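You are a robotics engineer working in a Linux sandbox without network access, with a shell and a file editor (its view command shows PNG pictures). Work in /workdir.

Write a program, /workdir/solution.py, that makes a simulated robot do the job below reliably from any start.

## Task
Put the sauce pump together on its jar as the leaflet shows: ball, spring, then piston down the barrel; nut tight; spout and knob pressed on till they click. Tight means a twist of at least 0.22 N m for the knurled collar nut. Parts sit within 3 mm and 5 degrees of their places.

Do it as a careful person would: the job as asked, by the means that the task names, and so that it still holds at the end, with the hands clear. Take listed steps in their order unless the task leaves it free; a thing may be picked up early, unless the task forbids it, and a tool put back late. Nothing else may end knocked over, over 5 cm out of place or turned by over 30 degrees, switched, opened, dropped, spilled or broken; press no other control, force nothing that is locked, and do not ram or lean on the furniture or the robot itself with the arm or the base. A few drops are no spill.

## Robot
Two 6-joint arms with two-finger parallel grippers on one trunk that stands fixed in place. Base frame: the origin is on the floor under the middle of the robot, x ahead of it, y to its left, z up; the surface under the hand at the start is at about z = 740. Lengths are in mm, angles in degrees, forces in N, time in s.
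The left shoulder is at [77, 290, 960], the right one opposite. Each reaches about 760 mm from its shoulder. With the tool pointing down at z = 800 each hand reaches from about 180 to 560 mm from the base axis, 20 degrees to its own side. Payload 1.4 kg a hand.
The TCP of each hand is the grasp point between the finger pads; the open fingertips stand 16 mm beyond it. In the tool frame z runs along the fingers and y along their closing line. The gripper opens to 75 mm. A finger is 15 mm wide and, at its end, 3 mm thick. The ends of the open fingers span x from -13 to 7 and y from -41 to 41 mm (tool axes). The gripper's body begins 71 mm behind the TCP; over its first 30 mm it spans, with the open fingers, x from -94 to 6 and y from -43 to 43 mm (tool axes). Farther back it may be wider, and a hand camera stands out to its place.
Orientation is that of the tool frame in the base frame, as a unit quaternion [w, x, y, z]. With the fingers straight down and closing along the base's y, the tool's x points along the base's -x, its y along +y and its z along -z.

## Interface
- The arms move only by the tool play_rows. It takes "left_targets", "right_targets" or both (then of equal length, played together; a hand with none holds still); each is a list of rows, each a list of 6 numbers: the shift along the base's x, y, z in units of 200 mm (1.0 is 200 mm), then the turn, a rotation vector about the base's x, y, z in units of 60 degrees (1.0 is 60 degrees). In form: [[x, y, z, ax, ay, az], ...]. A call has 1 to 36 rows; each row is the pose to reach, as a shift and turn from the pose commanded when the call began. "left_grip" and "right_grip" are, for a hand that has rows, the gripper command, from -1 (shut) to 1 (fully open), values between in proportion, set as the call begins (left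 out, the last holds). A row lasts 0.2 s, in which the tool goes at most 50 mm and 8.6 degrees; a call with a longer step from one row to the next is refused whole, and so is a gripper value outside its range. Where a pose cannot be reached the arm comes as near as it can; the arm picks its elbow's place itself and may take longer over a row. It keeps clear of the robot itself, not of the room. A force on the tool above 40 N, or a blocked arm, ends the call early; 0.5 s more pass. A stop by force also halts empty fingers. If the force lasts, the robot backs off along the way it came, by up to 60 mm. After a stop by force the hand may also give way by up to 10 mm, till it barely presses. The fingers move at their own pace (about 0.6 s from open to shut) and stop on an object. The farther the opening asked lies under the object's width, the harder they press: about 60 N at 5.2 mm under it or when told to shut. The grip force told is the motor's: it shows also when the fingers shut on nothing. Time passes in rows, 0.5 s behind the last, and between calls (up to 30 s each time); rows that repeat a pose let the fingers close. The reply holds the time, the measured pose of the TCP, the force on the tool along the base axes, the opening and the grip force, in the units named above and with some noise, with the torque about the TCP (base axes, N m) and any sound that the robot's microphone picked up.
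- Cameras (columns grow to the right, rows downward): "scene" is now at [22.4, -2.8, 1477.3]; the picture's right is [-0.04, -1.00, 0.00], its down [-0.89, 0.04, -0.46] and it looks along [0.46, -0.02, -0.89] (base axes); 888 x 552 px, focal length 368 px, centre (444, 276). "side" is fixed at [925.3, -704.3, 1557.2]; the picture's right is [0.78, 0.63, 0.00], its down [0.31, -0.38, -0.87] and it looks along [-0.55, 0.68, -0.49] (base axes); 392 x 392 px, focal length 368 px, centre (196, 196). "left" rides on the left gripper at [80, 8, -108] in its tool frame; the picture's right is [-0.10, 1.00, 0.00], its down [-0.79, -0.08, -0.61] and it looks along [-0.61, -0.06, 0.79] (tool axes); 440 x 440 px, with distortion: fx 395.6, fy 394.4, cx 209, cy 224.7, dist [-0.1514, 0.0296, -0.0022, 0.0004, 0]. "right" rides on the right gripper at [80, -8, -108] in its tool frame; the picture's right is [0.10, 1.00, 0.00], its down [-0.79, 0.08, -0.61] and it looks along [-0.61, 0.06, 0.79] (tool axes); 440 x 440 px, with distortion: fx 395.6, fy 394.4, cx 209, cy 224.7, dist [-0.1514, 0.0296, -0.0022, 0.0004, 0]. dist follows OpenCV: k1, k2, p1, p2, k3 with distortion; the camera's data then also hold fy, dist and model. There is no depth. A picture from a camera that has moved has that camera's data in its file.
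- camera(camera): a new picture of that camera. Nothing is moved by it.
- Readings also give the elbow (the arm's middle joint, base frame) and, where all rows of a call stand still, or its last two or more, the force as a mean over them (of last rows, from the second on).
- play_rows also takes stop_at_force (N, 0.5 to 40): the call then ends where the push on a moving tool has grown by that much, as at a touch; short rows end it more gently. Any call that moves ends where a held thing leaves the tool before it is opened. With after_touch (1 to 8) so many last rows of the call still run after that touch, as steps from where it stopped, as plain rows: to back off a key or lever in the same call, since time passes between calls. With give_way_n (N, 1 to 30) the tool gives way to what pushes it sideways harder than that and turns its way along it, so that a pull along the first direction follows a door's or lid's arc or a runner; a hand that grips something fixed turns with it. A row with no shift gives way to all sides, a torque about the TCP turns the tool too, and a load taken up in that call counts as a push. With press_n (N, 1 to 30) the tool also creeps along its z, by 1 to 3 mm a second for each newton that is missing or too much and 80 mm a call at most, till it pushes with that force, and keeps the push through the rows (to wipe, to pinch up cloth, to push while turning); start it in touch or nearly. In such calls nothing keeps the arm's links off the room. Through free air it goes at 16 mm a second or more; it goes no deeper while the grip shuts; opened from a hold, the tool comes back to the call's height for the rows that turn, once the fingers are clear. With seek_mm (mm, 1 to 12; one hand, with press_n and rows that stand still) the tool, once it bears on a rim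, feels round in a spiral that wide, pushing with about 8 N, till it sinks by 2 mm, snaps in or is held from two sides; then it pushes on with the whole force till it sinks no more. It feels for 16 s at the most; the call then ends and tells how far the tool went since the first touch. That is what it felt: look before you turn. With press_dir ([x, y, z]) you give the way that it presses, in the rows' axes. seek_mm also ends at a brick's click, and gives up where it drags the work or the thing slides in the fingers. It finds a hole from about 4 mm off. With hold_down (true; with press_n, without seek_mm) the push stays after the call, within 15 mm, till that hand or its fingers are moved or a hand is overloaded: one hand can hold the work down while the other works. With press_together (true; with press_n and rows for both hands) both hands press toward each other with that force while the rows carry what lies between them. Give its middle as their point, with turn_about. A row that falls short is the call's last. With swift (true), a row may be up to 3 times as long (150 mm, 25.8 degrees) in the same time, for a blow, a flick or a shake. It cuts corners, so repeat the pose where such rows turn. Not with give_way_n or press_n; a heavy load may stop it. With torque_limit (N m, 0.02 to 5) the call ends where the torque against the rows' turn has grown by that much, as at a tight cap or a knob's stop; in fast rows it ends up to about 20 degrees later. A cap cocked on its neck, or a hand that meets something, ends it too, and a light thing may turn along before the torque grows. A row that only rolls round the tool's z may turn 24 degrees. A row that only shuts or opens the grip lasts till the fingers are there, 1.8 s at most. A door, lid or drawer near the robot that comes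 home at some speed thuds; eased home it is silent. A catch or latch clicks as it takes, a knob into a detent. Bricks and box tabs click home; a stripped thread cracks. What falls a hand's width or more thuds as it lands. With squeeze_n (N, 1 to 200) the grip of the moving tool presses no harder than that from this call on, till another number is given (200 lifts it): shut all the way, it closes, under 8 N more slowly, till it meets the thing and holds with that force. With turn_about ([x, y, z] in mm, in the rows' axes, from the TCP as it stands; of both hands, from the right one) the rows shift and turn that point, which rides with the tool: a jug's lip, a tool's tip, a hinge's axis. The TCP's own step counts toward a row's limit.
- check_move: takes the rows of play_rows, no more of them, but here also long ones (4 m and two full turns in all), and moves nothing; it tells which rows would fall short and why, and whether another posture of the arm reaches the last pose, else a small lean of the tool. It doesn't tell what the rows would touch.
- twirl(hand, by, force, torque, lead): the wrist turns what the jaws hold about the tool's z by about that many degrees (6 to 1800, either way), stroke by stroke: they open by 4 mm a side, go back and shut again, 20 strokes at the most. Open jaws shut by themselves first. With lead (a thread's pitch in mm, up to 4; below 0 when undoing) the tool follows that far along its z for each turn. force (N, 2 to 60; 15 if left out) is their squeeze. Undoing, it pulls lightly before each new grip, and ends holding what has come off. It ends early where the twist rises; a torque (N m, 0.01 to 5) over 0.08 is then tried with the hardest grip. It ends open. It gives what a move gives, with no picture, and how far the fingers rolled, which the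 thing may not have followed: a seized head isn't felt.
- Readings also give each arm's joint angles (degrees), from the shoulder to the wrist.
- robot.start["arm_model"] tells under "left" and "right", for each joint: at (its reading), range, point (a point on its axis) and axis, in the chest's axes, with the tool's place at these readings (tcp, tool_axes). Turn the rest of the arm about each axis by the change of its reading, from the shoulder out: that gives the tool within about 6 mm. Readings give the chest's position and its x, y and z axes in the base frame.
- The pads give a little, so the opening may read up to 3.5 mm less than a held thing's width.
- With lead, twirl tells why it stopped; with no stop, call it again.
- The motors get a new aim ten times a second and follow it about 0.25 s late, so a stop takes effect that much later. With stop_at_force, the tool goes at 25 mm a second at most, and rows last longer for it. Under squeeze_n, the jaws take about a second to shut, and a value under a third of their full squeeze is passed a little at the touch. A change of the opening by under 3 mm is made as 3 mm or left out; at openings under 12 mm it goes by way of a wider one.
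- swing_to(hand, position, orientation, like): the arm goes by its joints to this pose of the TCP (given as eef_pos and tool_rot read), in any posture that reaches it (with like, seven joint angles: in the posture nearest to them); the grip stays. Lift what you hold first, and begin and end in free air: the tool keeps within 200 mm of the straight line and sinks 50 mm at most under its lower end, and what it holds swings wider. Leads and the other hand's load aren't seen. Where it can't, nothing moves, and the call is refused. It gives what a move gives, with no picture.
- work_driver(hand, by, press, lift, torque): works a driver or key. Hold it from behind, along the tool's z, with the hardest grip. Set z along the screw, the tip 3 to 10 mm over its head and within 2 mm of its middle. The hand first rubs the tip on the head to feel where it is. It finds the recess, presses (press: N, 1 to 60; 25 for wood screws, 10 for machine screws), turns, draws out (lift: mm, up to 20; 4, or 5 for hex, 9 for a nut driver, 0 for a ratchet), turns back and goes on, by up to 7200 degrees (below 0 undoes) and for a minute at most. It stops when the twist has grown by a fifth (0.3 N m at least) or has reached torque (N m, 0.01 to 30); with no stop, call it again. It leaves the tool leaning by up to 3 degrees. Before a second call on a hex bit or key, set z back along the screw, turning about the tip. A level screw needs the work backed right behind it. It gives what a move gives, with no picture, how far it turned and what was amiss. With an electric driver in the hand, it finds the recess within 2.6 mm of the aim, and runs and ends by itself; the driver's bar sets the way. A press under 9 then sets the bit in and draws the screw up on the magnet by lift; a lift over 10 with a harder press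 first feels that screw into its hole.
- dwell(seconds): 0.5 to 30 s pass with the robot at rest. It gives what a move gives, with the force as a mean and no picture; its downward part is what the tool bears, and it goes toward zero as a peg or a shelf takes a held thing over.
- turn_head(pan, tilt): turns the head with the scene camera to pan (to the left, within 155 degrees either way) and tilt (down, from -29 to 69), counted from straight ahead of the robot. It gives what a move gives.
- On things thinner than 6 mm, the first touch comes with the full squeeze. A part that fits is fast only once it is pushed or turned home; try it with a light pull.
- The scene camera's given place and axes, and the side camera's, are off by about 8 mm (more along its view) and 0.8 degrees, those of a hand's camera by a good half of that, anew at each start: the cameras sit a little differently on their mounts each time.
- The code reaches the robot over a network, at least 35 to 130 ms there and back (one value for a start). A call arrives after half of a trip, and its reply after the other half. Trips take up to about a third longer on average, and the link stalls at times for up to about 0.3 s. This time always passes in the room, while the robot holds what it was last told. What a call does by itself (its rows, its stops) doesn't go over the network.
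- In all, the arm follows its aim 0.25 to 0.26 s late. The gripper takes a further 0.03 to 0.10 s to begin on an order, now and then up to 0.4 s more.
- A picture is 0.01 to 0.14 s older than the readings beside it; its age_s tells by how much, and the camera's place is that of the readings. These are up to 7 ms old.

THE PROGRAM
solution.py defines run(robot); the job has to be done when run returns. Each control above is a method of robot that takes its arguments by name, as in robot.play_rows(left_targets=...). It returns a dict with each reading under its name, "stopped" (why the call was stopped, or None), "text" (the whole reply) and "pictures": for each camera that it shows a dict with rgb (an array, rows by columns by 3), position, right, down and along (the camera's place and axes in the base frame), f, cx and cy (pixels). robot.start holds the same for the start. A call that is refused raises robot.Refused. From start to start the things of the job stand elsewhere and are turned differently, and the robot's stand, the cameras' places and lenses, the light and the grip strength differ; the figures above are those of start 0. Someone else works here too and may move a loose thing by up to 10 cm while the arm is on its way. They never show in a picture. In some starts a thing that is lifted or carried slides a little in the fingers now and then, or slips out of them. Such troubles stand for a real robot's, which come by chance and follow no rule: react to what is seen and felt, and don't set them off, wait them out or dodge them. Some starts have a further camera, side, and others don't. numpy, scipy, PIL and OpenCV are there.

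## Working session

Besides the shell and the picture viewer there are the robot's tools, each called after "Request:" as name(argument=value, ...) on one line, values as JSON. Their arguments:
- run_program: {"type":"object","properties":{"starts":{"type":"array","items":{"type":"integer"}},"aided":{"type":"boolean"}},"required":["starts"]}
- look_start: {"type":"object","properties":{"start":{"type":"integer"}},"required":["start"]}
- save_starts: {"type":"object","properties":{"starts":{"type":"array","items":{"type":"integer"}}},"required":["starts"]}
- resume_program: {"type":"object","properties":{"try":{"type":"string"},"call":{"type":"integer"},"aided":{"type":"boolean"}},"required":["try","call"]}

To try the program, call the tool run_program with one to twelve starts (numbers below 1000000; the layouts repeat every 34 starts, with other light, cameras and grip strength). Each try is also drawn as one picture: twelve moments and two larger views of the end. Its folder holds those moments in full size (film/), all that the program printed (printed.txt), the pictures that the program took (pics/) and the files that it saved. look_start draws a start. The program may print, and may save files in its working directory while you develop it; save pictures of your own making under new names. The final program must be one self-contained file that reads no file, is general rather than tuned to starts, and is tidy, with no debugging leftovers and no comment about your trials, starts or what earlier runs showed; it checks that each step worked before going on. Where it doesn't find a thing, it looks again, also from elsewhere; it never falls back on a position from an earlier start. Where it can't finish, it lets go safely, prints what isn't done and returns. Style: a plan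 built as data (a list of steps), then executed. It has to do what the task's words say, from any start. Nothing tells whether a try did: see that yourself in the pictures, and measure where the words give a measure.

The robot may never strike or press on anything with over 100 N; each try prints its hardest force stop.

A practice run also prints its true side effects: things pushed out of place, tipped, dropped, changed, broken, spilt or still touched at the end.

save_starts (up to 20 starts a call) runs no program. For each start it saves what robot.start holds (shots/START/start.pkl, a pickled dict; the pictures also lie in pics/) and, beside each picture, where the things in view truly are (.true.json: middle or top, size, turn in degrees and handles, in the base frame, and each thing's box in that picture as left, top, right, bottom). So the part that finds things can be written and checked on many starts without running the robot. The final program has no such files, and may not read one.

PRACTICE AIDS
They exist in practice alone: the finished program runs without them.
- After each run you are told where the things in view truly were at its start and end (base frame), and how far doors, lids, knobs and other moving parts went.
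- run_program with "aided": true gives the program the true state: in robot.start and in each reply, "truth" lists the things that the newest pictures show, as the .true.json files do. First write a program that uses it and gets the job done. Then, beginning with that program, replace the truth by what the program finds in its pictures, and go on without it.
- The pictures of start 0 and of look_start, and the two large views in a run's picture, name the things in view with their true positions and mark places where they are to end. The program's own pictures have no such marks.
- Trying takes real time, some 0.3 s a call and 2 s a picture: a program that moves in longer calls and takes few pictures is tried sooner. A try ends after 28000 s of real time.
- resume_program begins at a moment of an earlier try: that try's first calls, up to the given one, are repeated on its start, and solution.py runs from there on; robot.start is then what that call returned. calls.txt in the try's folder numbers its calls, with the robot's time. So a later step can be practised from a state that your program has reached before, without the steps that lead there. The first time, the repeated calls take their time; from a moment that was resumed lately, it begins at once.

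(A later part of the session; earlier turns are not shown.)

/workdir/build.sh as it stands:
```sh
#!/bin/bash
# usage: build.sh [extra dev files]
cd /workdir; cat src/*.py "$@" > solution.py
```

```bash
cd /workdir && ./build.sh dev/hooks.py && wc -l src/*.py && cat dev/hooks.py | head -120
```

```text
   214 src/a_math.py
   207 src/b_shapes.py
    63 src/c_parts.py
   120 src/c_robot.py
   356 src/d_vision.py
   178 src/e_belief.py
   149 src/f_rig.py
   157 src/g_space.py
   174 src/h_eyes.py
   215 src/h_find.py
   257 src/h_scout.py
   364 src/i_grasp.py
   388 src/j_hands.py
   165 src/k_job.py
  3007 total

# ---- dev hooks
import time,pickle,traceback
np.set_printoptions(precision=1,suppress=True,linewidth=200)
SH={'sauce pump jar':'jar','pump lid':'lid','pump barrel':'barrel','steel valve ball':'ball','pump spring':'spring','pump piston':'piston','yellow guide bush':'bush','knurled collar nut':'nut','pump spout':'spout','brown pump knob':'knob','green pump board':'board','sauce pump leaflet':'leaflet'}
LOG=open('log.txt','w'); TRUTH={}; NPIC=[0]; NCALL=[0]; T0=time.time(); STEP0=[0]; LIMIT=330
def note(*a):
    _print('[%d]'%NCALL[0],*[round(float(x),2) if isinstance(x,(float,np.floating)) else x for x in a],file=LOG,flush=True)
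_print=print
def print(*a,**k):
    note('PRINT',*a); _print(*a,**k)
class Spy:
    def __init__(s,robot): s.r=robot; s.start=robot.start; s.Refused=robot.Refused; s.see(robot.start)
    def see(s,r):
        for t in r.get('truth') or []: TRUTH[SH.get(t['name'],t['name'])]=t
    def __getattr__(s,n):
        def f(**k):
            if NCALL[0]-STEP0[0]>LIMIT: raise RuntimeError('watchdog')
            NCALL[0]+=1; r=getattr(s.r,n)(**k); s.see(r)
            if n=='check_move' and 'fall short' in r['text']: note('CHECK',r['text'][:160].replace('\n',' '))
            if n not in('camera','check_move','turn_head'):
                if r.get('stopped') or n!='play_rows' or 'out of reach' in r['text'] or 'sound' in r['text'] or 'hear' in r['text']:
                    note('REPLY',n,r.get('stopped'),' | '.join(l for l in r['text'].split('\n') if not l.startswith(('left_','right_','chest','head','time_s','stops so','left joints','right joints')))[:300])
            return r
        return f
PEND=[None]
def flush():
    if PEND[0] is None: return
    im,name,txt=PEND[0]; PEND[0]=None
    if 'scene' not in name: im=np.ascontiguousarray(im[::-1,::-1])
    cv2.imwrite(name,im[...,::-1],[cv2.IMWRITE_JPEG_QUALITY,80])
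_shoot=Eyes.shoot
def shoot(s,camera):
    flush(); NPIC[0]+=1; PEND[0]=None; pic=_shoot(s,camera); b=s.belief
    with open('rec.pkl','ab') as f: pickle.dump(dict(n=NPIC[0],camera=camera,keys=b.keys,value=b.value,holder=b.holder,links=b.links,motors=b.motors,P=b.P.astype(np.float32),sure=s.sure,gain=pic.gain,gaps={h:s.rig.gap(h) for h in BASES}),f)
    im=cv2.resize((255*(pic.rgb/255)**.75).astype(np.uint8),None,fx=2,fy=2,interpolation=cv2.INTER_CUBIC)
    m=cv2.resize((pic.clear<9e3).astype(np.uint8),None,fx=2,fy=2,interpolation=cv2.INTER_NEAREST); im[(m>0)&(cv2.erode(m,np.ones((3,3)))==0)]=(0,255,255)
    PEND[0]=(im,'o%03d_%s.jpg'%(NPIC[0],camera),[]); return pic
Eyes.shoot=shoot
_track=Eyes.track
def track(s,pic,names,*a,**k):
    fits=_track(s,pic,names,*a,**k); b=s.belief
    if a and a[0]>1: return fits
    if fits: note('pic',NPIC[0],pic.camera,' '.join('%s%s %.2f/%.0f'%('' if f.accepted else '!',n,f.matched,f.surprise) for n,f in fits.items()))
    for n,f in fits.items():
        v=View(pic,SHAPES[n],b.relative(n,pic.camera)[0],s.hiders(n,pic.camera))
        if len(v.rows)==0 or PEND[0] is None: continue
        P_,uv,_=v.lines(v.T)
        for u in uv[pic.shows(uv,P_[:,2])]: cv2.circle(PEND[0][0],tuple(np.rint((u+.5)*2-.5).astype(int).tolist()),1,(255,0,255) if f.accepted else (255,0,0),-1)
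    return fits
Eyes.track=track
def tell(b,names):
    for n in names:
        if n in TRUTH and n in b.value: t=TRUTH[n]; T=b.where(n); note('TRUTH',n,t['centre'],t['foot_top_z'],'yaw',t['yaw'],'tilt',t.get('tilt'),'belief',place_of(T,SHAPES[n].middle),T[2,3],heading(T[:3,0])+90,tilt_of(T))
def checkpoint(job,k):
    rig=job.rig; r,pic=rig.robot,job.eyes.picture; rig.robot=job.eyes.picture=None
    rig.reply={a:v for a,v in rig.reply.items() if a not in('pictures','truth')}
    D=lambda o,skip:{a:v for a,v in o.__dict__.items() if a not in skip}
    links=('rig','belief','space','eyes','planner','scout','finder','robot')
    S={a:D(o,links) for a,o in dict(job=job,rig=rig,belief=job.belief,eyes=job.eyes,scout=job.scout,space=job.space).items()}
    S['job']={**S['job'],'fitted':list(job.fitted),'held':None,'grasp':None,'pressing':None}
    pickle.dump((k,NPIC[0],S),open('cp%02d_%d.pkl'%(k,NCALL[0]),'wb')); rig.robot=r; job.eyes.picture=pic
def restore(robot,f):
    NCALL[0]=int(f.split('_')[-1][:-4]); spy=Spy(robot); spy.start=pickle.load(open('/workdir/shots/%d/start.pkl'%(int(f.split('start')[1].split('/')[0])%34),'rb'))
    job=Job(spy); k,NPIC[0],S=pickle.load(open(f,'rb'))
    for a,o in dict(job=job,rig=job.rig,belief=job.belief,eyes=job.eyes,scout=job.scout,space=job.space).items(): o.__dict__.update(S[a])
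    job.fitted={s.part:s.seat for s in PLAN[:k] if s.part}
    return job,k
RESUME=None; UNTIL=UNTIL2=99
def run(robot):
    res=RESUME and robot.start['time_s']>3
    job,k=restore(robot,RESUME) if res else (Job(Spy(robot)),0)
    try:
        for number,step in enumerate(PLAN):
            if number<k or number>=(UNTIL2 if res else UNTIL): continue
            STEP0[0]=NCALL[0]; note('#### STEP',number,step.text,'t',job.rig.reply['time_s'],'real',round(time.time()-T0))
            if not carry_out(job,step):
                job.give_up(); print('not done: from',step.text); return
            tell(job.belief,[step.part] if step.part else PARTS if number==0 else [])
            checkpoint(job,number+1)
        print('The pump is together.' if number<UNTIL or res else 'stopped early')
    except Exception:
        note('CRASH',traceback.format_exc()[-900:]); _print('CRASH')
    finally: flush(); note('END t',job.rig.reply['time_s'],'real',round(time.time()-T0))
```

```bash
cd /workdir && cat src/k_job.py
```

```text
# ---------------------------------------------------------------- the job

ATTEMPTS = 7


@dataclass(frozen=True)
class Step:
    text: str
    action: object
    part: str = None
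    seat: Seat = None


class Job(Hands):
    """The actions that the plan's steps name. Each may be called again after it has failed."""

    def __init__(self, robot):
        super().__init__(robot)
        self.pressing = None

    def find_parts(self, step):
        if "jar" in self.eyes.sure and abs(self.scout.label) > 0.1:
            self.scout.review(PARTS)
        else:
            self.scout.survey()

    def fetch(self, name, seat):
        """Gets a part into a hand that can put it into its seat, setting it down between if need be."""
        for _ in range(5):
            stop = seat
            self.scout.review([part for part in PARTS if part not in self.fitted and not self.held])
            if self.held is None:
                grasp, stop = self.planner.next_move(name, seat)
                note("==", name, grasp.hand, grasp.cost, "lean", angle_between(grasp.T[:3, 2], -UP), "w", grasp.hold.width, "to", stop.holder)
                X = self.in_seat(name, seat)
                inside = norm(X[:2, 3]) < 20 and X[2, 3] > -10
                self.pick(name, grasp, max(APPROACH[-1], inside * (seat.mouth + 14 - X[2, 3])))
            stop = self.planner.next_stop(name, self.grasp, seat, stop)
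            if stop is seat:
                for part in self.fitted:
                    self.belief.loosen(part, spread_of(0.25, 0.05, 0.3, 0.2))
                return Fitting(self, seat)
            self.put_aside(stop)
        raise Failed(f"the {name} cannot be taken in a way that suits its place")

    def put_aside(self, stop):
        fitting = Fitting(self, stop)
        fitting.set_down()
        fitting.release()
        self.scout.recheck(fitting.name, fitting.hand)

    def fell_into_place(self, name, seat):
        """Looks for a part that was lost over its seat; tells whether it has got there by itself."""
        if self.held or name in self.eyes.sure or name not in self.belief.value:
            return False
        X = self.in_seat(name, seat)
        if norm(X[:2, 3]) > 12:
            return False
        if name in HIDDEN:
            return not self.scout.search(name)
        T = self.planner.seat_pose(seat) @ pose(about(2, heading(X[:3, 0])))
        return self.scout.find_over(name, T, seat.holder, seat.mouth + 10) and self.sits(name, seat)

    def put_in(self, step):
        if not self.fell_into_place(step.part, step.seat):
            fitting = self.fetch(step.part, step.seat)
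            fitting.insert()
            fitting.release()
            if step.part in HIDDEN:
                self.scout.lose(step.part)
            else:
                fitting.verify()
        self.fitted[step.part] = step.seat

    def press_on(self, step):
        if step.part not in self.fitted:
            self.fell_into_place(step.part, step.seat)
            self.pressing = self.fetch(step.part, step.seat)
            heard_before = len(self.rig.sounds)
            self.pressing.insert(spare=4.5)
            if not self.pressing.press_till_click(heard_before):
                raise Failed(f"the {step.part} did not click")
            self.fitted[step.part] = step.seat
            self.pressing.ease_off()
        if self.held:
            self.pressing.release()
        try:
            self.pressing.straighten() if step.seat.facing else self.pressing.verify()
        except Failed as why:
            print(f"the {step.part} has clicked, though {why}")
            self.eyes.sure.add(step.part)

    def screw_tight(self, step):
        screwing = Screwing(self, step.part, step.seat)
        screwing.approach()
        for _ in range(int(1700 / screwing.span) + 2):
            if screwing.stroke() > TIGHT:
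                break
        else:
            raise Failed(f"the {step.part} did not come tight")
        self.rig.rise(screwing.hand, 24)
        note("tight", screwing.height())
        if screwing.height() > 2.5:
            raise Failed(f"the {step.part} has jammed before its end")
        self.fitted[step.part] = step.seat

    def clear_hands(self, step):
        for hand in BASES:
            self.space.park(hand)

    def give_up(self):
        """Puts down what is held, if that can be done, and takes the hands away."""
        for action in (self.free_hands, self.put_down_anywhere, lambda: self.clear_hands(None)):
            try:
                action()
            except Failed as why:
                print(f"while stopping: {why}")

    def put_down_anywhere(self):
        if self.held:
            self.put_aside(self.planner.next_stop(self.held, self.grasp, None, None))


def seat(holder, z, mouth=0.0, **details):
    return Seat(holder, pose(p=z * UP), mouth, **details)


PLAN = [
    Step("find the parts", Job.find_parts),
    Step("lay the lid on the jar", Job.put_in, "lid", seat("jar", 112, 8, spins=(0, 180))),
    Step("hang the barrel in the lid", Job.put_in, "barrel", seat("lid", -68, 100)),
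    Step("put the ball down the barrel", Job.put_in, "ball", seat("barrel", 3.5, 106.5, least_drop=104)),
    Step("put the spring down the barrel", Job.put_in, "spring", seat("barrel", 24, 86, least_drop=44)),
    Step("put the piston down the barrel", Job.put_in, "piston", seat("barrel", 88, 22)),
    Step("slide the bush down the rod", Job.put_in, "bush", seat("barrel", 103.8, 71, guide="piston")),
    Step("set the nut on the lid's neck", Job.put_in, "nut", seat("lid", 29.5, 77.5, guide="piston")),
    Step("screw the nut tight", Job.screw_tight, "nut", seat("lid", 20.5)),
    Step("press the spout on, over the label", Job.press_on, "spout",
         seat("piston", 72.8, 14.2, spins=(0,), facing="jar")),
    Step("press the knob on", Job.press_on, "knob", seat("spout", 27.9, 8)),
    Step("take the hands away", Job.clear_hands),
]


def carry_out(job, step):
    """Tries a step until it works; tells whether it did."""
    for attempt in range(ATTEMPTS):
        try:
            if attempt:
                job.free_hands()
            step.action(job, step)
            return True
        except Failed as why:
            print(f"{step.text}: {why}")
    return False


def run(robot):
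    job = Job(robot)
    for number, step in enumerate(PLAN):
        if not carry_out(job, step):
            job.give_up()
            print("not done: " + "; ".join(left.text for left in PLAN[number:]))
            return
    print("The pump is together.")
```

```bash
cd /workdir && cat dev/smoke.py | head -70; (time python3 dev/smoke.py 2) 2>&1 | tail -20
```

```text
# kinematic stand-in for the robot: catches crashes and planning failures.  usage: smoke.py START [checkpoint]
import sys,os,pickle,json,glob,numpy as np,time
sys.path.insert(0,'/workdir')
from scipy.spatial.transform import Rotation as Ro
from tr import truth
os.makedirs('/tmp/smoke'+sys.argv[1],exist_ok=True); os.chdir('/tmp/smoke'+sys.argv[1])
src=''.join(open(f).read() for f in sorted(glob.glob('/workdir/src/*.py'))+['/workdir/dev/hooks.py']); open('all.py','w').write(src)
exec(compile(src,os.getcwd()+'/all.py','exec'))
lib=open('/workdir/dev/lib.py').read(); exec(lib[lib.index('def tpose'):lib.index('def overlay')]); exec(open('/workdir/dev/world.py').read())
i=int(sys.argv[1]); JOB=[None]
class R:
    class Refused(Exception): pass
    def __init__(s):
        s.start=pickle.load(open(f'/workdir/shots/{i%34}/start.pkl','rb')); s.r={k:v for k,v in s.start.items() if k!='pictures'}
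        s.T={h:reading_pose(s.start,h) for h in('left','right')}
        s.m={h:inverse(s.T[h])@camera_pose(s.start['pictures'][h]) for h in s.T}; s.n=0; s.sq=0
    def rep(s,text=''):
        for h,T in s.T.items():
            q=Ro.from_matrix(T[:3,:3]).as_quat(); s.r[h+'_eef_pos']=T[:3,3].tolist(); s.r[h+'_tool_rot']=[q[3],*q[:3]]
        s.r['time_s']=s.n*.2
        return {**s.r,'stopped':None,'text':text,'pictures':{}}
    def play_rows(s,**k):
        f=sys._getframe(); names=[]; grasp=None
        while f: names.append(f.f_code.co_name); grasp=grasp or f.f_locals.get('grasp') or getattr(f.f_locals.get('self'),'grasp',None); f=f.f_back
        for h in s.T:
            if h+'_targets' in k:
                rows=np.array(k[h+'_targets'])*np.r_[[200]*3,[60]*3]; assert 1<=len(rows)<=36
                Ts=np.array([s.T[h]]+[nudged(s.T[h],r) for r in rows]); d=difference(Ts[1:],Ts[:-1])
                assert norm(d[:,:3]).max()<50 and norm(d[:,3:]).max()<8.6,d
                if solve(h,Ts[1:])[1].min()<-2.5: note('CHECK ROOM',solve(h,Ts[1:])[1].min(),names[2:8])
                s.T[h]=Ts[-1]; s.n+=len(rows)+2.5
                if h+'_grip' in k:
                    g=(k[h+'_grip']+1)*37.5; s.r[h+'_finger_gap']=g or grasp.hold.width-1; s.r[h+'_finger_force']=0 if g else 15; s.sq+=(g==0 and 'screw_tight' in names)
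                s.r[h+'_moment']=[0,0,.6*(s.sq>3)]
        return s.rep('heard: snap' if 'press_till_click' in names else '')
    def check_move(s,**k): return {'text':'every row is in reach'}
    def camera(s,camera):
        d=dict(s.start['pictures'][camera]); d['rgb']=d['rgb'][:24,:24]
        if camera in s.T:
            C=s.T[camera]@s.m[camera]; d.update(position=C[:3,3],right=C[:3,0],down=C[:3,1],along=C[:3,2])
        return {'pictures':{camera:d},'text':''}
    def __getattr__(s,n): return lambda **k: s.rep()
Eyes.shoot=lambda s,c: setattr(s,'picture',type('P',(),{'camera':c})) or s.picture
Eyes.track=lambda s,p,names,*a: {n:Fit(None,None,.9,.9,1,1,True) for n in names}
Scout.check=lambda s,p,n: (s.found_from.pop(n),s.eyes.sure.add(n))
def survey(s):
    b=s.belief
    if sys.argv[2:]:
        S=pickle.load(open(sys.argv[2],'rb'))[2]['belief']; keep=(b.motors,b.links,b.nominal_mount); b.__dict__.update(S); b.motors,b.links,b.nominal_mount=keep
        [s.lay_flat(n) for n in LYING if abs(tilt_of(b.where(n))-90)<20]
    else:
        T=truth(i%34); fill(b,T); b.put('scene',pose(p=[20,0,1477]),np.eye(6))
    s.eyes.sure.update(s.space.things()); s.label=1
    for h in BASES: s.space.park(h)
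Scout.survey=survey
PITCH=9.
r=R(); t=time.time(); run(r); LOG.flush()
os.system("grep -E '==|CHECK|END' log.txt | cut -d' ' -f2- | tr '\\n' ';'; echo")
== lid left 0.4 lean 0.0 w 42.6 to jar;== barrel left 1.29 lean 10.0 w 42 to lid;== ball left 0.22 lean 0.0 w 15 to barrel;== spring left 0.2 lean 0.0 w 23 to barrel;== piston left 0.11 lean 10.0 w 12 to barrel;== bush left 1.49 lean 10.0 w 21 to barrel;== nut left 0.36 lean 20.0 w 55.8 to lid;== strokes left lean 35.0 156.0 height 9.0;== spout right 0.69 lean 28.0 w 25.7 to piston;== knob left 1.33 lean 10.0 w 35.8 to spout;END t 420.3 real 10;
The pump is together.

real	0m11.087s
user	0m11.809s
sys	0m0.117s
```

```bash
cd /workdir && cat src/j_hands.py
```

```text
# ---------------------------------------------------------------- handling

HIDDEN = ("ball", "spring")  # these cannot be seen once they are in place
STAGES = np.array([17.0, 30, 50, 72])  # depths below a mouth at which a part's progress is checked
PRESS_FORCES = (10, 14, 18, 22, 26, 30, 34)
WATCHES = ((0.0, 32), (35.0, 45), (-35.0, 20))  # turn and pitch of the watching camera
PITCH = 3.0   # of the nut's thread
TIGHT = 0.42  # N m read at the hand; friction in the wrist is part of that


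class Hands:
    """Takes parts, and keeps track of the one that is held."""

    def __init__(self, robot):
        self.rig = Rig(robot)
        self.belief, self.space = self.rig.belief, Space(self.rig)
        self.eyes, self.planner = Eyes(self.rig, self.space), Planner(self.space)
        self.scout = Scout(self.eyes)
        self.held, self.grasp, self.fitted = None, None, {}
        self.watches = dict.fromkeys(PARTS, 0)
        self.missed = {}  # where a part was believed to be when the hand's camera did not show it

    def grips(self, hand, hold):
        return -4.5 < self.rig.gap(hand) - hold.width < 3.5

    def in_seat(self, name, seat):
        """A part's pose as seen from a seat."""
        return inverse(self.planner.seat_pose(seat)) @ self.belief.where(name)

    def sits(self, name, seat):
        """Whether a part, as it was last seen, is in its seat; if so, the estimate is drawn to that."""
        X = self.in_seat(name, seat)
        note("seated", name, X[:3, 3], tilt_of(X), heading(X[:3, 0]))
        if norm(X[:2, 3]) > 3 or abs(X[2, 3]) > 2.8 or tilt_of(X) > 5:
            return False
        H = self.belief.relative(name, seat.holder)[1][:5]
        self.belief.insist(H, np.r_[-X[:3, 3], rotvec(turn_onto(X[:3, 2], UP))[:2]], [0.5, 0.5, 0.6, 0.8, 0.8])
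        return True

    def check_still_there(self, name, hand):
        """Fails if the hand's camera should show the part and does not, unless that was so before."""
        fit, place = self.eyes.look(hand).get(name), self.scout.middle(name)
        if fit and not fit.accepted:
            self.belief.loosen(name, spread_of(2, 1, 1.5, 3 if SHAPES[name].turns or name in LYING else 0))
            fit = self.eyes.track(self.eyes.picture, [name], 0.48).get(name)
        if fit and not fit.accepted and norm(place - self.missed.get(name, 0)) > 4:
            self.missed[name] = place
            self.eyes.sure.discard(name)
            raise Failed(f"the {name} is not where it was")
        self.scout.lay_flat(name)

    def pick(self, name, grasp, lift):
        rig, belief, hand, hold = self.rig, self.belief, grasp.hand, grasp.hold

        def tool_at(height):
            return shifted(belief.where(name) @ grasp.ready, height * UP)

        self.planner.tried.append((name, hand, tool_at(0)))
        self.space.reach(hand, [tool_at(APPROACH[-1]), tool_at(0)])
        rig.set_gap(hand, grasp.opening, 200)
        belief.loosen(name, spread_of(0.8, 0, 0, 1.0 if SHAPES[name].turns else 0))
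        self.check_still_there(name, hand)
        rig.go(hand, rig.line(hand, tool_at(16)), 20)
        self.check_still_there(name, hand)
        rig.settle(hand, tool_at(0), 0.8)
        note("at grasp", name, difference(belief.tool(hand), tool_at(0)))
        rig.set_gap(hand, 0, hold.squeeze)
        note("gap", rig.gap(hand), rig.squeeze(hand))
        if not self.grips(hand, hold):
            self.eyes.sure.discard(name)
            raise Failed(f"the fingers did not close on the {name}")
        T = inverse(belief.tool(hand)) @ belief.where(name)
        R = turn_onto(T[:3, 2], unit(T[:3, 2] * [1, 0, 1])) @ T[:3, :3]
        belief.put(name, pose(R, place_of(T, hold.middle) * [1, 0, 1] - R @ hold.middle),
                   np.diag(np.square([0.5, 0.2, 0.5, 0.5, 0.5, 0.5])), hand)
        self.held, self.grasp = name, grasp
        rig.rise(hand, lift)
        self.look_at_load([hand], 0.7 + abs(grasp.swing) / 15)

    def loosen_grip(self, amount):
        """Allows for the held part having slid and swung between the pads."""
        T, hold = self.belief.value[self.held], self.grasp.hold
        lever = moved_to(place_of(T, hold.middle), T[:3, 3])
        slide = lever @ np.diag(np.square([1.0, 0.08, 1.0, 0.2, 2.2, 0.2])) @ lever.T
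        spin = np.r_[0, 0, 0, T[:3, 2]] * (1.2 if SHAPES[self.held].turns else 0.1)
        self.belief.loosen(self.held, amount ** 2 * (slide + np.outer(spin, spin)))

    def follow_load(self, picture, may_have_slid):
        """Matches the held part; it counts as having slid only if that explains the picture far better."""
        name, before = self.held, self.belief.P.copy()
        if may_have_slid:
            stayed = self.eyes.agreement(picture, name)
            self.loosen_grip(4)
            slid = self.eyes.agreement(picture, name)
            if slid < max(0.7, stayed + (0.2 if name == "spring" else 0.08)):
                self.belief.P = before
            note("load", picture.camera, stayed, slid)
        return self.eyes.sees(self.eyes.track(picture, [name], 0.6), name)

    def look_at_load(self, cameras, slack):
        """Measures how the part sits in the hand, and lists what else was seen."""
        name, seen, followed = self.held, set(), False
        if not self.grips(self.grasp.hand, self.grasp.hold):
            raise Failed(f"the {name} has slipped out")
        self.loosen_grip(slack)
        for camera in cameras:
            seen.update(thing for thing, fit in self.eyes.look(camera, without=name).items() if fit.accepted)
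            if name != "ball":
                followed |= self.follow_load(self.eyes.picture, not followed)
        note("in hand", difference(self.belief.value[name], inverse(self.grasp.T)), self.rig.gap(self.grasp.hand))
        return seen

    def let_go(self, hand, gap, holder=None):
        """Opens the fingers; a part that they held is taken to stay about where it is."""
        name, self.held = self.held, None
        self.belief.place(name, self.belief.where(name), spread_of(1, 2.5, 1.5, 1.5), like=name, holder=holder)
        self.rig.set_gap(hand, gap, 200)

    def free_hands(self):
        """After a mishap: a hand that is empty or holds a part that is fast opens, and both go up."""
        if self.held in self.fitted:
            self.let_go(self.grasp.hand, self.grasp.opening, self.fitted[self.held].holder)
        if self.held and not self.grips(self.grasp.hand, self.grasp.hold):
            name = self.held
            self.let_go(self.grasp.hand, self.grasp.opening)
            self.eyes.sure.discard(name)
        for hand in BASES:
            if not self.space.load(hand):
                self.rig.set_gap(hand, self.rig.opening[hand], 200)
            for _ in range(4):
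                clouds = gripper_clouds(self.rig.gap(hand)) + self.space.load(hand)
                if self.space.clearance(hand, self.belief.links[hand][None], clouds, self.space.obstacles(hand)) > 10:
                    break
                self.rig.rise(hand, 30)


class Fitting:
    """The held part on its way into a seat."""

    def __init__(self, hands, seat):
        self.hands, self.seat = hands, seat
        self.rig, self.belief, self.planner = hands.rig, hands.belief, hands.planner
        self.name, self.hand, self.hold = hands.held, hands.grasp.hand, hands.grasp.hold
        held = replace(hands.grasp, T=inverse(self.belief.value[self.name]))
        _, self.spin, self.drop = self.planner.best_put(self.name, held, seat)
        self.cameras = [self.hand]

    def tool_at(self, height):
        """The tool's pose that holds the part so high over its seat."""
        seat = self.seat
        T = self.planner.seat_pose(seat) @ pose(p=height * seat.T[2, :3])
        if seat.guide:
            tip = place_of(self.belief.where(seat.guide), SHAPES[seat.guide].points[:, 2].max() * UP)
            aside = place_of(inverse(T), tip) * [1, 1, 0]
            T = T @ pose(p=aside * ramp(height, 0.1 * seat.mouth, 0.8 * seat.mouth))
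        return spun(T, self.spin, inverse(self.belief.value[self.name]))

    def in_seat(self):
        return self.hands.in_seat(self.name, self.seat)

    def height(self):
        return self.in_seat()[:3, 3] @ self.seat.T[2, :3]

    def off(self):
        X = self.in_seat()
        return np.r_[X[:3, 3], X[:2, 2] / RAD, heading(X[:3, 0])]

    def motors_at(self, height):
        return self.belief.motors_for(self.hand, self.tool_at(height))[0]

    def shoulder_stroke(self, depth):
        """The turn of the shoulder that lowers the part by depth; the other joints stay stuck."""
        reach = norm((self.planner.seat_pose(self.seat)[:3, 3] - BASES[self.hand])[:2]) - SHOULDER[0]
        return np.array([0, depth / reach / RAD, 0, 0, 0, 0])

    def watch(self):
        """Brings the other hand's camera to see the seat from the side, each time in another way."""
        belief, other, eyes = self.belief, OTHER[self.hand], self.hands.eyes
        tools = np.array([self.tool_at(self.seat.mouth + 28), self.tool_at(self.drop)])
        point = place_of(self.planner.seat_pose(self.seat), (self.seat.mouth + 8) * UP)
        turn, pitch = WATCHES[self.hands.watches[self.name] % len(WATCHES)]
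        self.hands.watches[self.name] += 1
        sight = about(2, turn) @ tools[0, :3, :3] @ belief.value[self.hand][:3, 2]
        goals = eyes.viewpoints(other, point, 170, 330, 40, list(belief.motors_for(self.hand, tools)[0]), sight, pitch)
        self.cameras = [self.hand, other if self.hands.space.travel_to_any(other, goals) else "scene"]

    def approach(self):
        mouth = self.seat.mouth
        over = mouth + (28 if self.belief.motors_for(self.hand, self.tool_at(mouth + 28))[1] > 3 else 14)
        self.planner.tried.append((self.name, self.hand, self.tool_at(0)))
        self.hands.space.reach(self.hand, [self.tool_at(over), self.tool_at(self.drop)])
        if self.seat.holder:
            self.watch()
        self.look(0.5)

    def look(self, slack):
        """Measures part and seat anew, and fails if the jar is not where it was."""
        seen = self.hands.look_at_load(self.cameras, slack)
        stack = {"jar", "lid", self.seat.holder, self.seat.guide} - {self.name}
        if self.seat.holder and not stack & seen and not self.hands.eyes.sees(self.hands.eyes.look("scene"), "jar"):
            self.hands.eyes.sure.discard("jar")
            raise Failed("the jar is not where it was")

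    def align(self):
        """Brings the part, by eye, to just over the mouth."""
        belief, hand = self.belief, self.hand
        for rounds in range(4):
            aim = belief.arm_at(hand, self.motors_at(self.seat.mouth) - self.shoulder_stroke(5))[2]
            miss = difference(belief.where(self.name), aim @ belief.value[self.name])
            note("miss", miss)
            if rounds and norm(miss[:2]) < 0.55 + 0.2 * rounds and abs(miss[2]) < 2 and norm(miss[3:]) < 2.5:
                return
            self.rig.settle(hand, aim, 0.5, belief.value[self.name][:3, 3])
            self.look(0.15)

    def sinks_to(self, height, wiggles):
        """Whether the part gets down to this height, if need be with wiggling under a light push."""
        for size in wiggles:
            if self.height() > height:
                # A level hand tips up under the push, so it also draws the part toward its wrist.
                ahead = self.belief.tool(self.hand)[:3, 2] * [1, 1, 0]
                force, point = -UP - 0.8 * ahead * norm(ahead) ** 3, self.belief.where(self.name)[:3, 3]
                motors = self.rig.pushing(self.hand, self.rig.commanded(self.hand), point, force)
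                self.rig.play(self.hand, self.rig.shake(motors, size))
                note("wiggle", self.off(), self.rig.force(self.hand))
        return self.height() <= height

    def enter(self):
        """Lowers the part through the mouth; tells whether it went in."""
        mouth, way = self.seat.mouth, self.seat.mouth - self.drop
        aim, stroke = self.rig.commanded(self.hand), self.shoulder_stroke(5 + min(way + 3, 11))
        self.rig.play(self.hand, [aim + share * stroke for share in (0.2, 0.4, 0.6, 0.8, 1, 1)])
        note("entry", self.off(), self.rig.force(self.hand), "drop", self.drop)
        return self.sinks_to(mouth - min(6.5, way - 3), (0.5, 0.9)) or self.height() < mouth - 3

    def lower(self, spare):
        """Goes on down, in stages, to where the fingers let go; tells whether the part gets there."""
        stages = [(height, height + 7) for height in self.seat.mouth - STAGES if height > self.drop + 4]
        for height, enough in [*stages, (self.drop - 2, self.drop + spare)]:
            if self.height() > height + 3:
                self.rig.go(self.hand, self.rig.line(self.hand, self.tool_at(height)), 8)
                note("down", self.off(), self.rig.force(self.hand))
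            if not self.sinks_to(enough, (0.4, 0.7, 0.9)):
                return False
        return True

    def insert(self, spare=2.5):
        self.approach()
        for _ in range(3):
            self.align()
            if self.enter() and self.lower(spare):
                return
            self.rig.go(self.hand, self.rig.line(self.hand, self.tool_at(self.seat.mouth + 14)), 10)
            self.belief.loosen(self.seat.guide or self.seat.holder, spread_of(1.2, 0.3, 0.5, 0.3))
            self.watch()
            self.look(2.0)
        raise Failed(f"the {self.name} did not go into its place")

    def press_till_click(self, heard_before):
        """Gives the part ever harder pushes; tells whether it has clicked home."""
        rig, hand = self.rig, self.hand
        rest, point = self.motors_at(self.height()), self.belief.where(self.name)[:3, 3] + 12 * UP

        def clicked():
            return any("snap" in sound or "click" in sound for sound in rig.sounds[heard_before:])

        rig.go(hand, [rig.pushing(hand, rest, point, -4 * UP)], 10)
        for peak in PRESS_FORCES:
            if clicked():
                break
            rising = np.linspace(4.0, peak, int(peak / 4) + 1)
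            try:
                rig.play(hand, [rig.pushing(hand, rest, point, -force * UP)
                                for force in [*rising, peak, *rising[::-1]]])
            except Failed:
                if not clicked():
                    raise
            note("press", peak, self.off(), rig.force(hand))
        return clicked()

    def ease_off(self):
        self.rig.go(self.hand, [self.motors_at(0.5)], 10, hold=2)
        note("pressed", self.off(), self.rig.force(self.hand))

    def set_down(self):
        """Stands or lays the part on the board."""
        self.approach()
        self.rig.settle(self.hand, self.tool_at(self.drop + 5), 1.0)
        self.look(0.5)
        self.rig.go(self.hand, self.rig.line(self.hand, self.tool_at(self.drop - 2)), 4)
        note("set down", self.off(), self.rig.force(self.hand))
        self.sinks_to(self.drop + 2, (0.3,))

    def release(self):
        """Lets go and draws back; the part is expected in its seat."""
        seat, belief = self.seat, self.belief
        X = pose(about(2, heading(self.in_seat()[:3, 0])))
        self.hands.let_go(self.hand, min(self.hold.width + 13, OPEN))
        belief.place(self.name, self.planner.seat_pose(seat) @ X, spread_of(1, 2, 1.2, 2), seat.holder, seat.holder)
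        self.rig.rise(self.hand, 24)

    def verify(self):
        """Fails unless a camera shows the part in its seat."""
        name, eyes, scout = self.name, self.hands.eyes, self.hands.scout
        seen = [eyes.sees(eyes.look(camera), name) for camera in self.cameras]
        for pitch in (35, 50):
            if not any(seen):
                self.belief.loosen(name, spread_of(2, 5, 5, 4))
                eyes.sure.discard(name)
                picture = scout.look_at(scout.middle(name), 190, 330, 40, pitch=pitch,
                                        apart=self.belief.where(eyes.picture.camera)[:3, 2])
                seen.append(picture is not None and eyes.sees(eyes.track(picture, [name], 0.62), name))
        if not any(seen):
            raise Failed(f"the {name} is not to be seen in its place")
        eyes.sure.add(name)
        if not self.hands.sits(name, self.seat):
            raise Failed(f"the {name} does not sit in its place")

    def straighten(self):
        """Turns the seated part, if need be, until it points as its seat does."""
        hands, rig, belief, name = self.hands, self.rig, self.belief, self.name
        for _ in range(3):
            belief.loosen(name, spread_of(0.3, 0.3, 0.3, 4))
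            self.verify()
            if abs(heading(self.in_seat()[:3, 0])) < 2.3:
                return
            rig.settle(self.hand, belief.where(name) @ hands.grasp.T, 1.0)
            rig.set_gap(self.hand, 0, self.hold.squeeze)
            belief.place(name, belief.where(name), spread_of(0.3, 0.3, 0.3, 0.3), like=name, holder=self.hand)
            hands.held = name
            rig.go(self.hand, [self.motors_at(0)], 4)
            self.release()
        raise Failed(f"the {name} does not point the right way")


class Screwing:
    """A nut being turned down its thread. The light grip slips before the thread can strip."""

    def __init__(self, hands, name, seat):
        self.hands, self.name, self.seat = hands, name, seat
        self.rig, self.belief, self.planner = hands.rig, hands.belief, hands.planner
        self.grasp, self.spins = self.planner.strokes(name, max(self.height(), 0))
        self.hand, self.span = self.grasp.hand, self.spins[0] - self.spins[-1]
        self.at, self.squeeze = len(self.spins) // 2, self.grasp.hold.squeeze
        note("== strokes", self.hand, "lean", angle_between(self.grasp.T[:3, 2], -UP), self.span, "height", self.height())

    def height(self):
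        return self.hands.in_seat(self.name, self.seat)[2, 3]

    def tools(self, sinking):
        """The tool's poses along a stroke that begins at the nut's present height."""
        heights = np.maximum(self.height() - sinking * (self.spins[0] - self.spins) / 360 * PITCH, 0)
        centre = self.planner.seat_pose(self.seat)[:3, 3]
        return shifted(spun(pose(p=centre), self.spins, self.grasp.T), np.outer(heights - 0.5, UP))

    def approach(self):
        self.hands.space.park(OTHER[self.hand])
        self.rig.set_gap(self.hand, OPEN, 200)
        self.hands.space.reach(self.hand, [shifted(self.tools(False)[self.at], 14 * UP)])
        self.hands.eyes.look(self.hand)

    def stroke(self):
        """Takes the nut and turns it as far as the wrist goes; gives the greatest twist felt."""
        rig, belief, hand = self.rig, self.belief, self.hand
        back = belief.motors_for(hand, self.tools(False)[self.at::-1])[0]
        rig.settle(hand, self.tools(False)[0], 1.5, by_way_of=back)
        rig.set_gap(hand, 0, self.squeeze)
        if not self.hands.grips(hand, self.grasp.hold):
            raise Failed(f"the fingers did not close on the {self.name}")
        path, twists, self.at = belief.motors_for(hand, self.tools(True))[0], [0.0], 0
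        free = np.sum(self.spins[0] - self.spins < (self.height() - 0.55) / PITCH * 360)
        while self.at < len(path) - 1 and twists[-1] < TIGHT and np.sum(np.array(twists) > 0.2) < 3:
            end = max(self.at + 1, free - 1)
            rig.go(hand, path[self.at + 1:end + 1])
            twists.append(rig.twist(hand))
            self.at = end
        note("stroke", self.height(), np.array(twists) * 100, rig.gap(hand), rig.squeeze(hand), rig.force(hand))
        twist = max(twists)
        if twist > 0.2 or rig.squeeze(hand) < 11:
            self.squeeze = min(self.squeeze + 4, 36)
        rig.set_gap(hand, OPEN, 200)
        sunk = np.clip((self.spins[0] - self.spins[self.at]) / 360 * PITCH, 0, max(self.height(), 0))
        belief.value[self.name] = shifted(belief.value[self.name], -sunk * UP)
        belief.loosen(self.name, spread_of(0.1, 0.5, 0.3, 0))
        self.hands.eyes.look(hand)
        return twist
```

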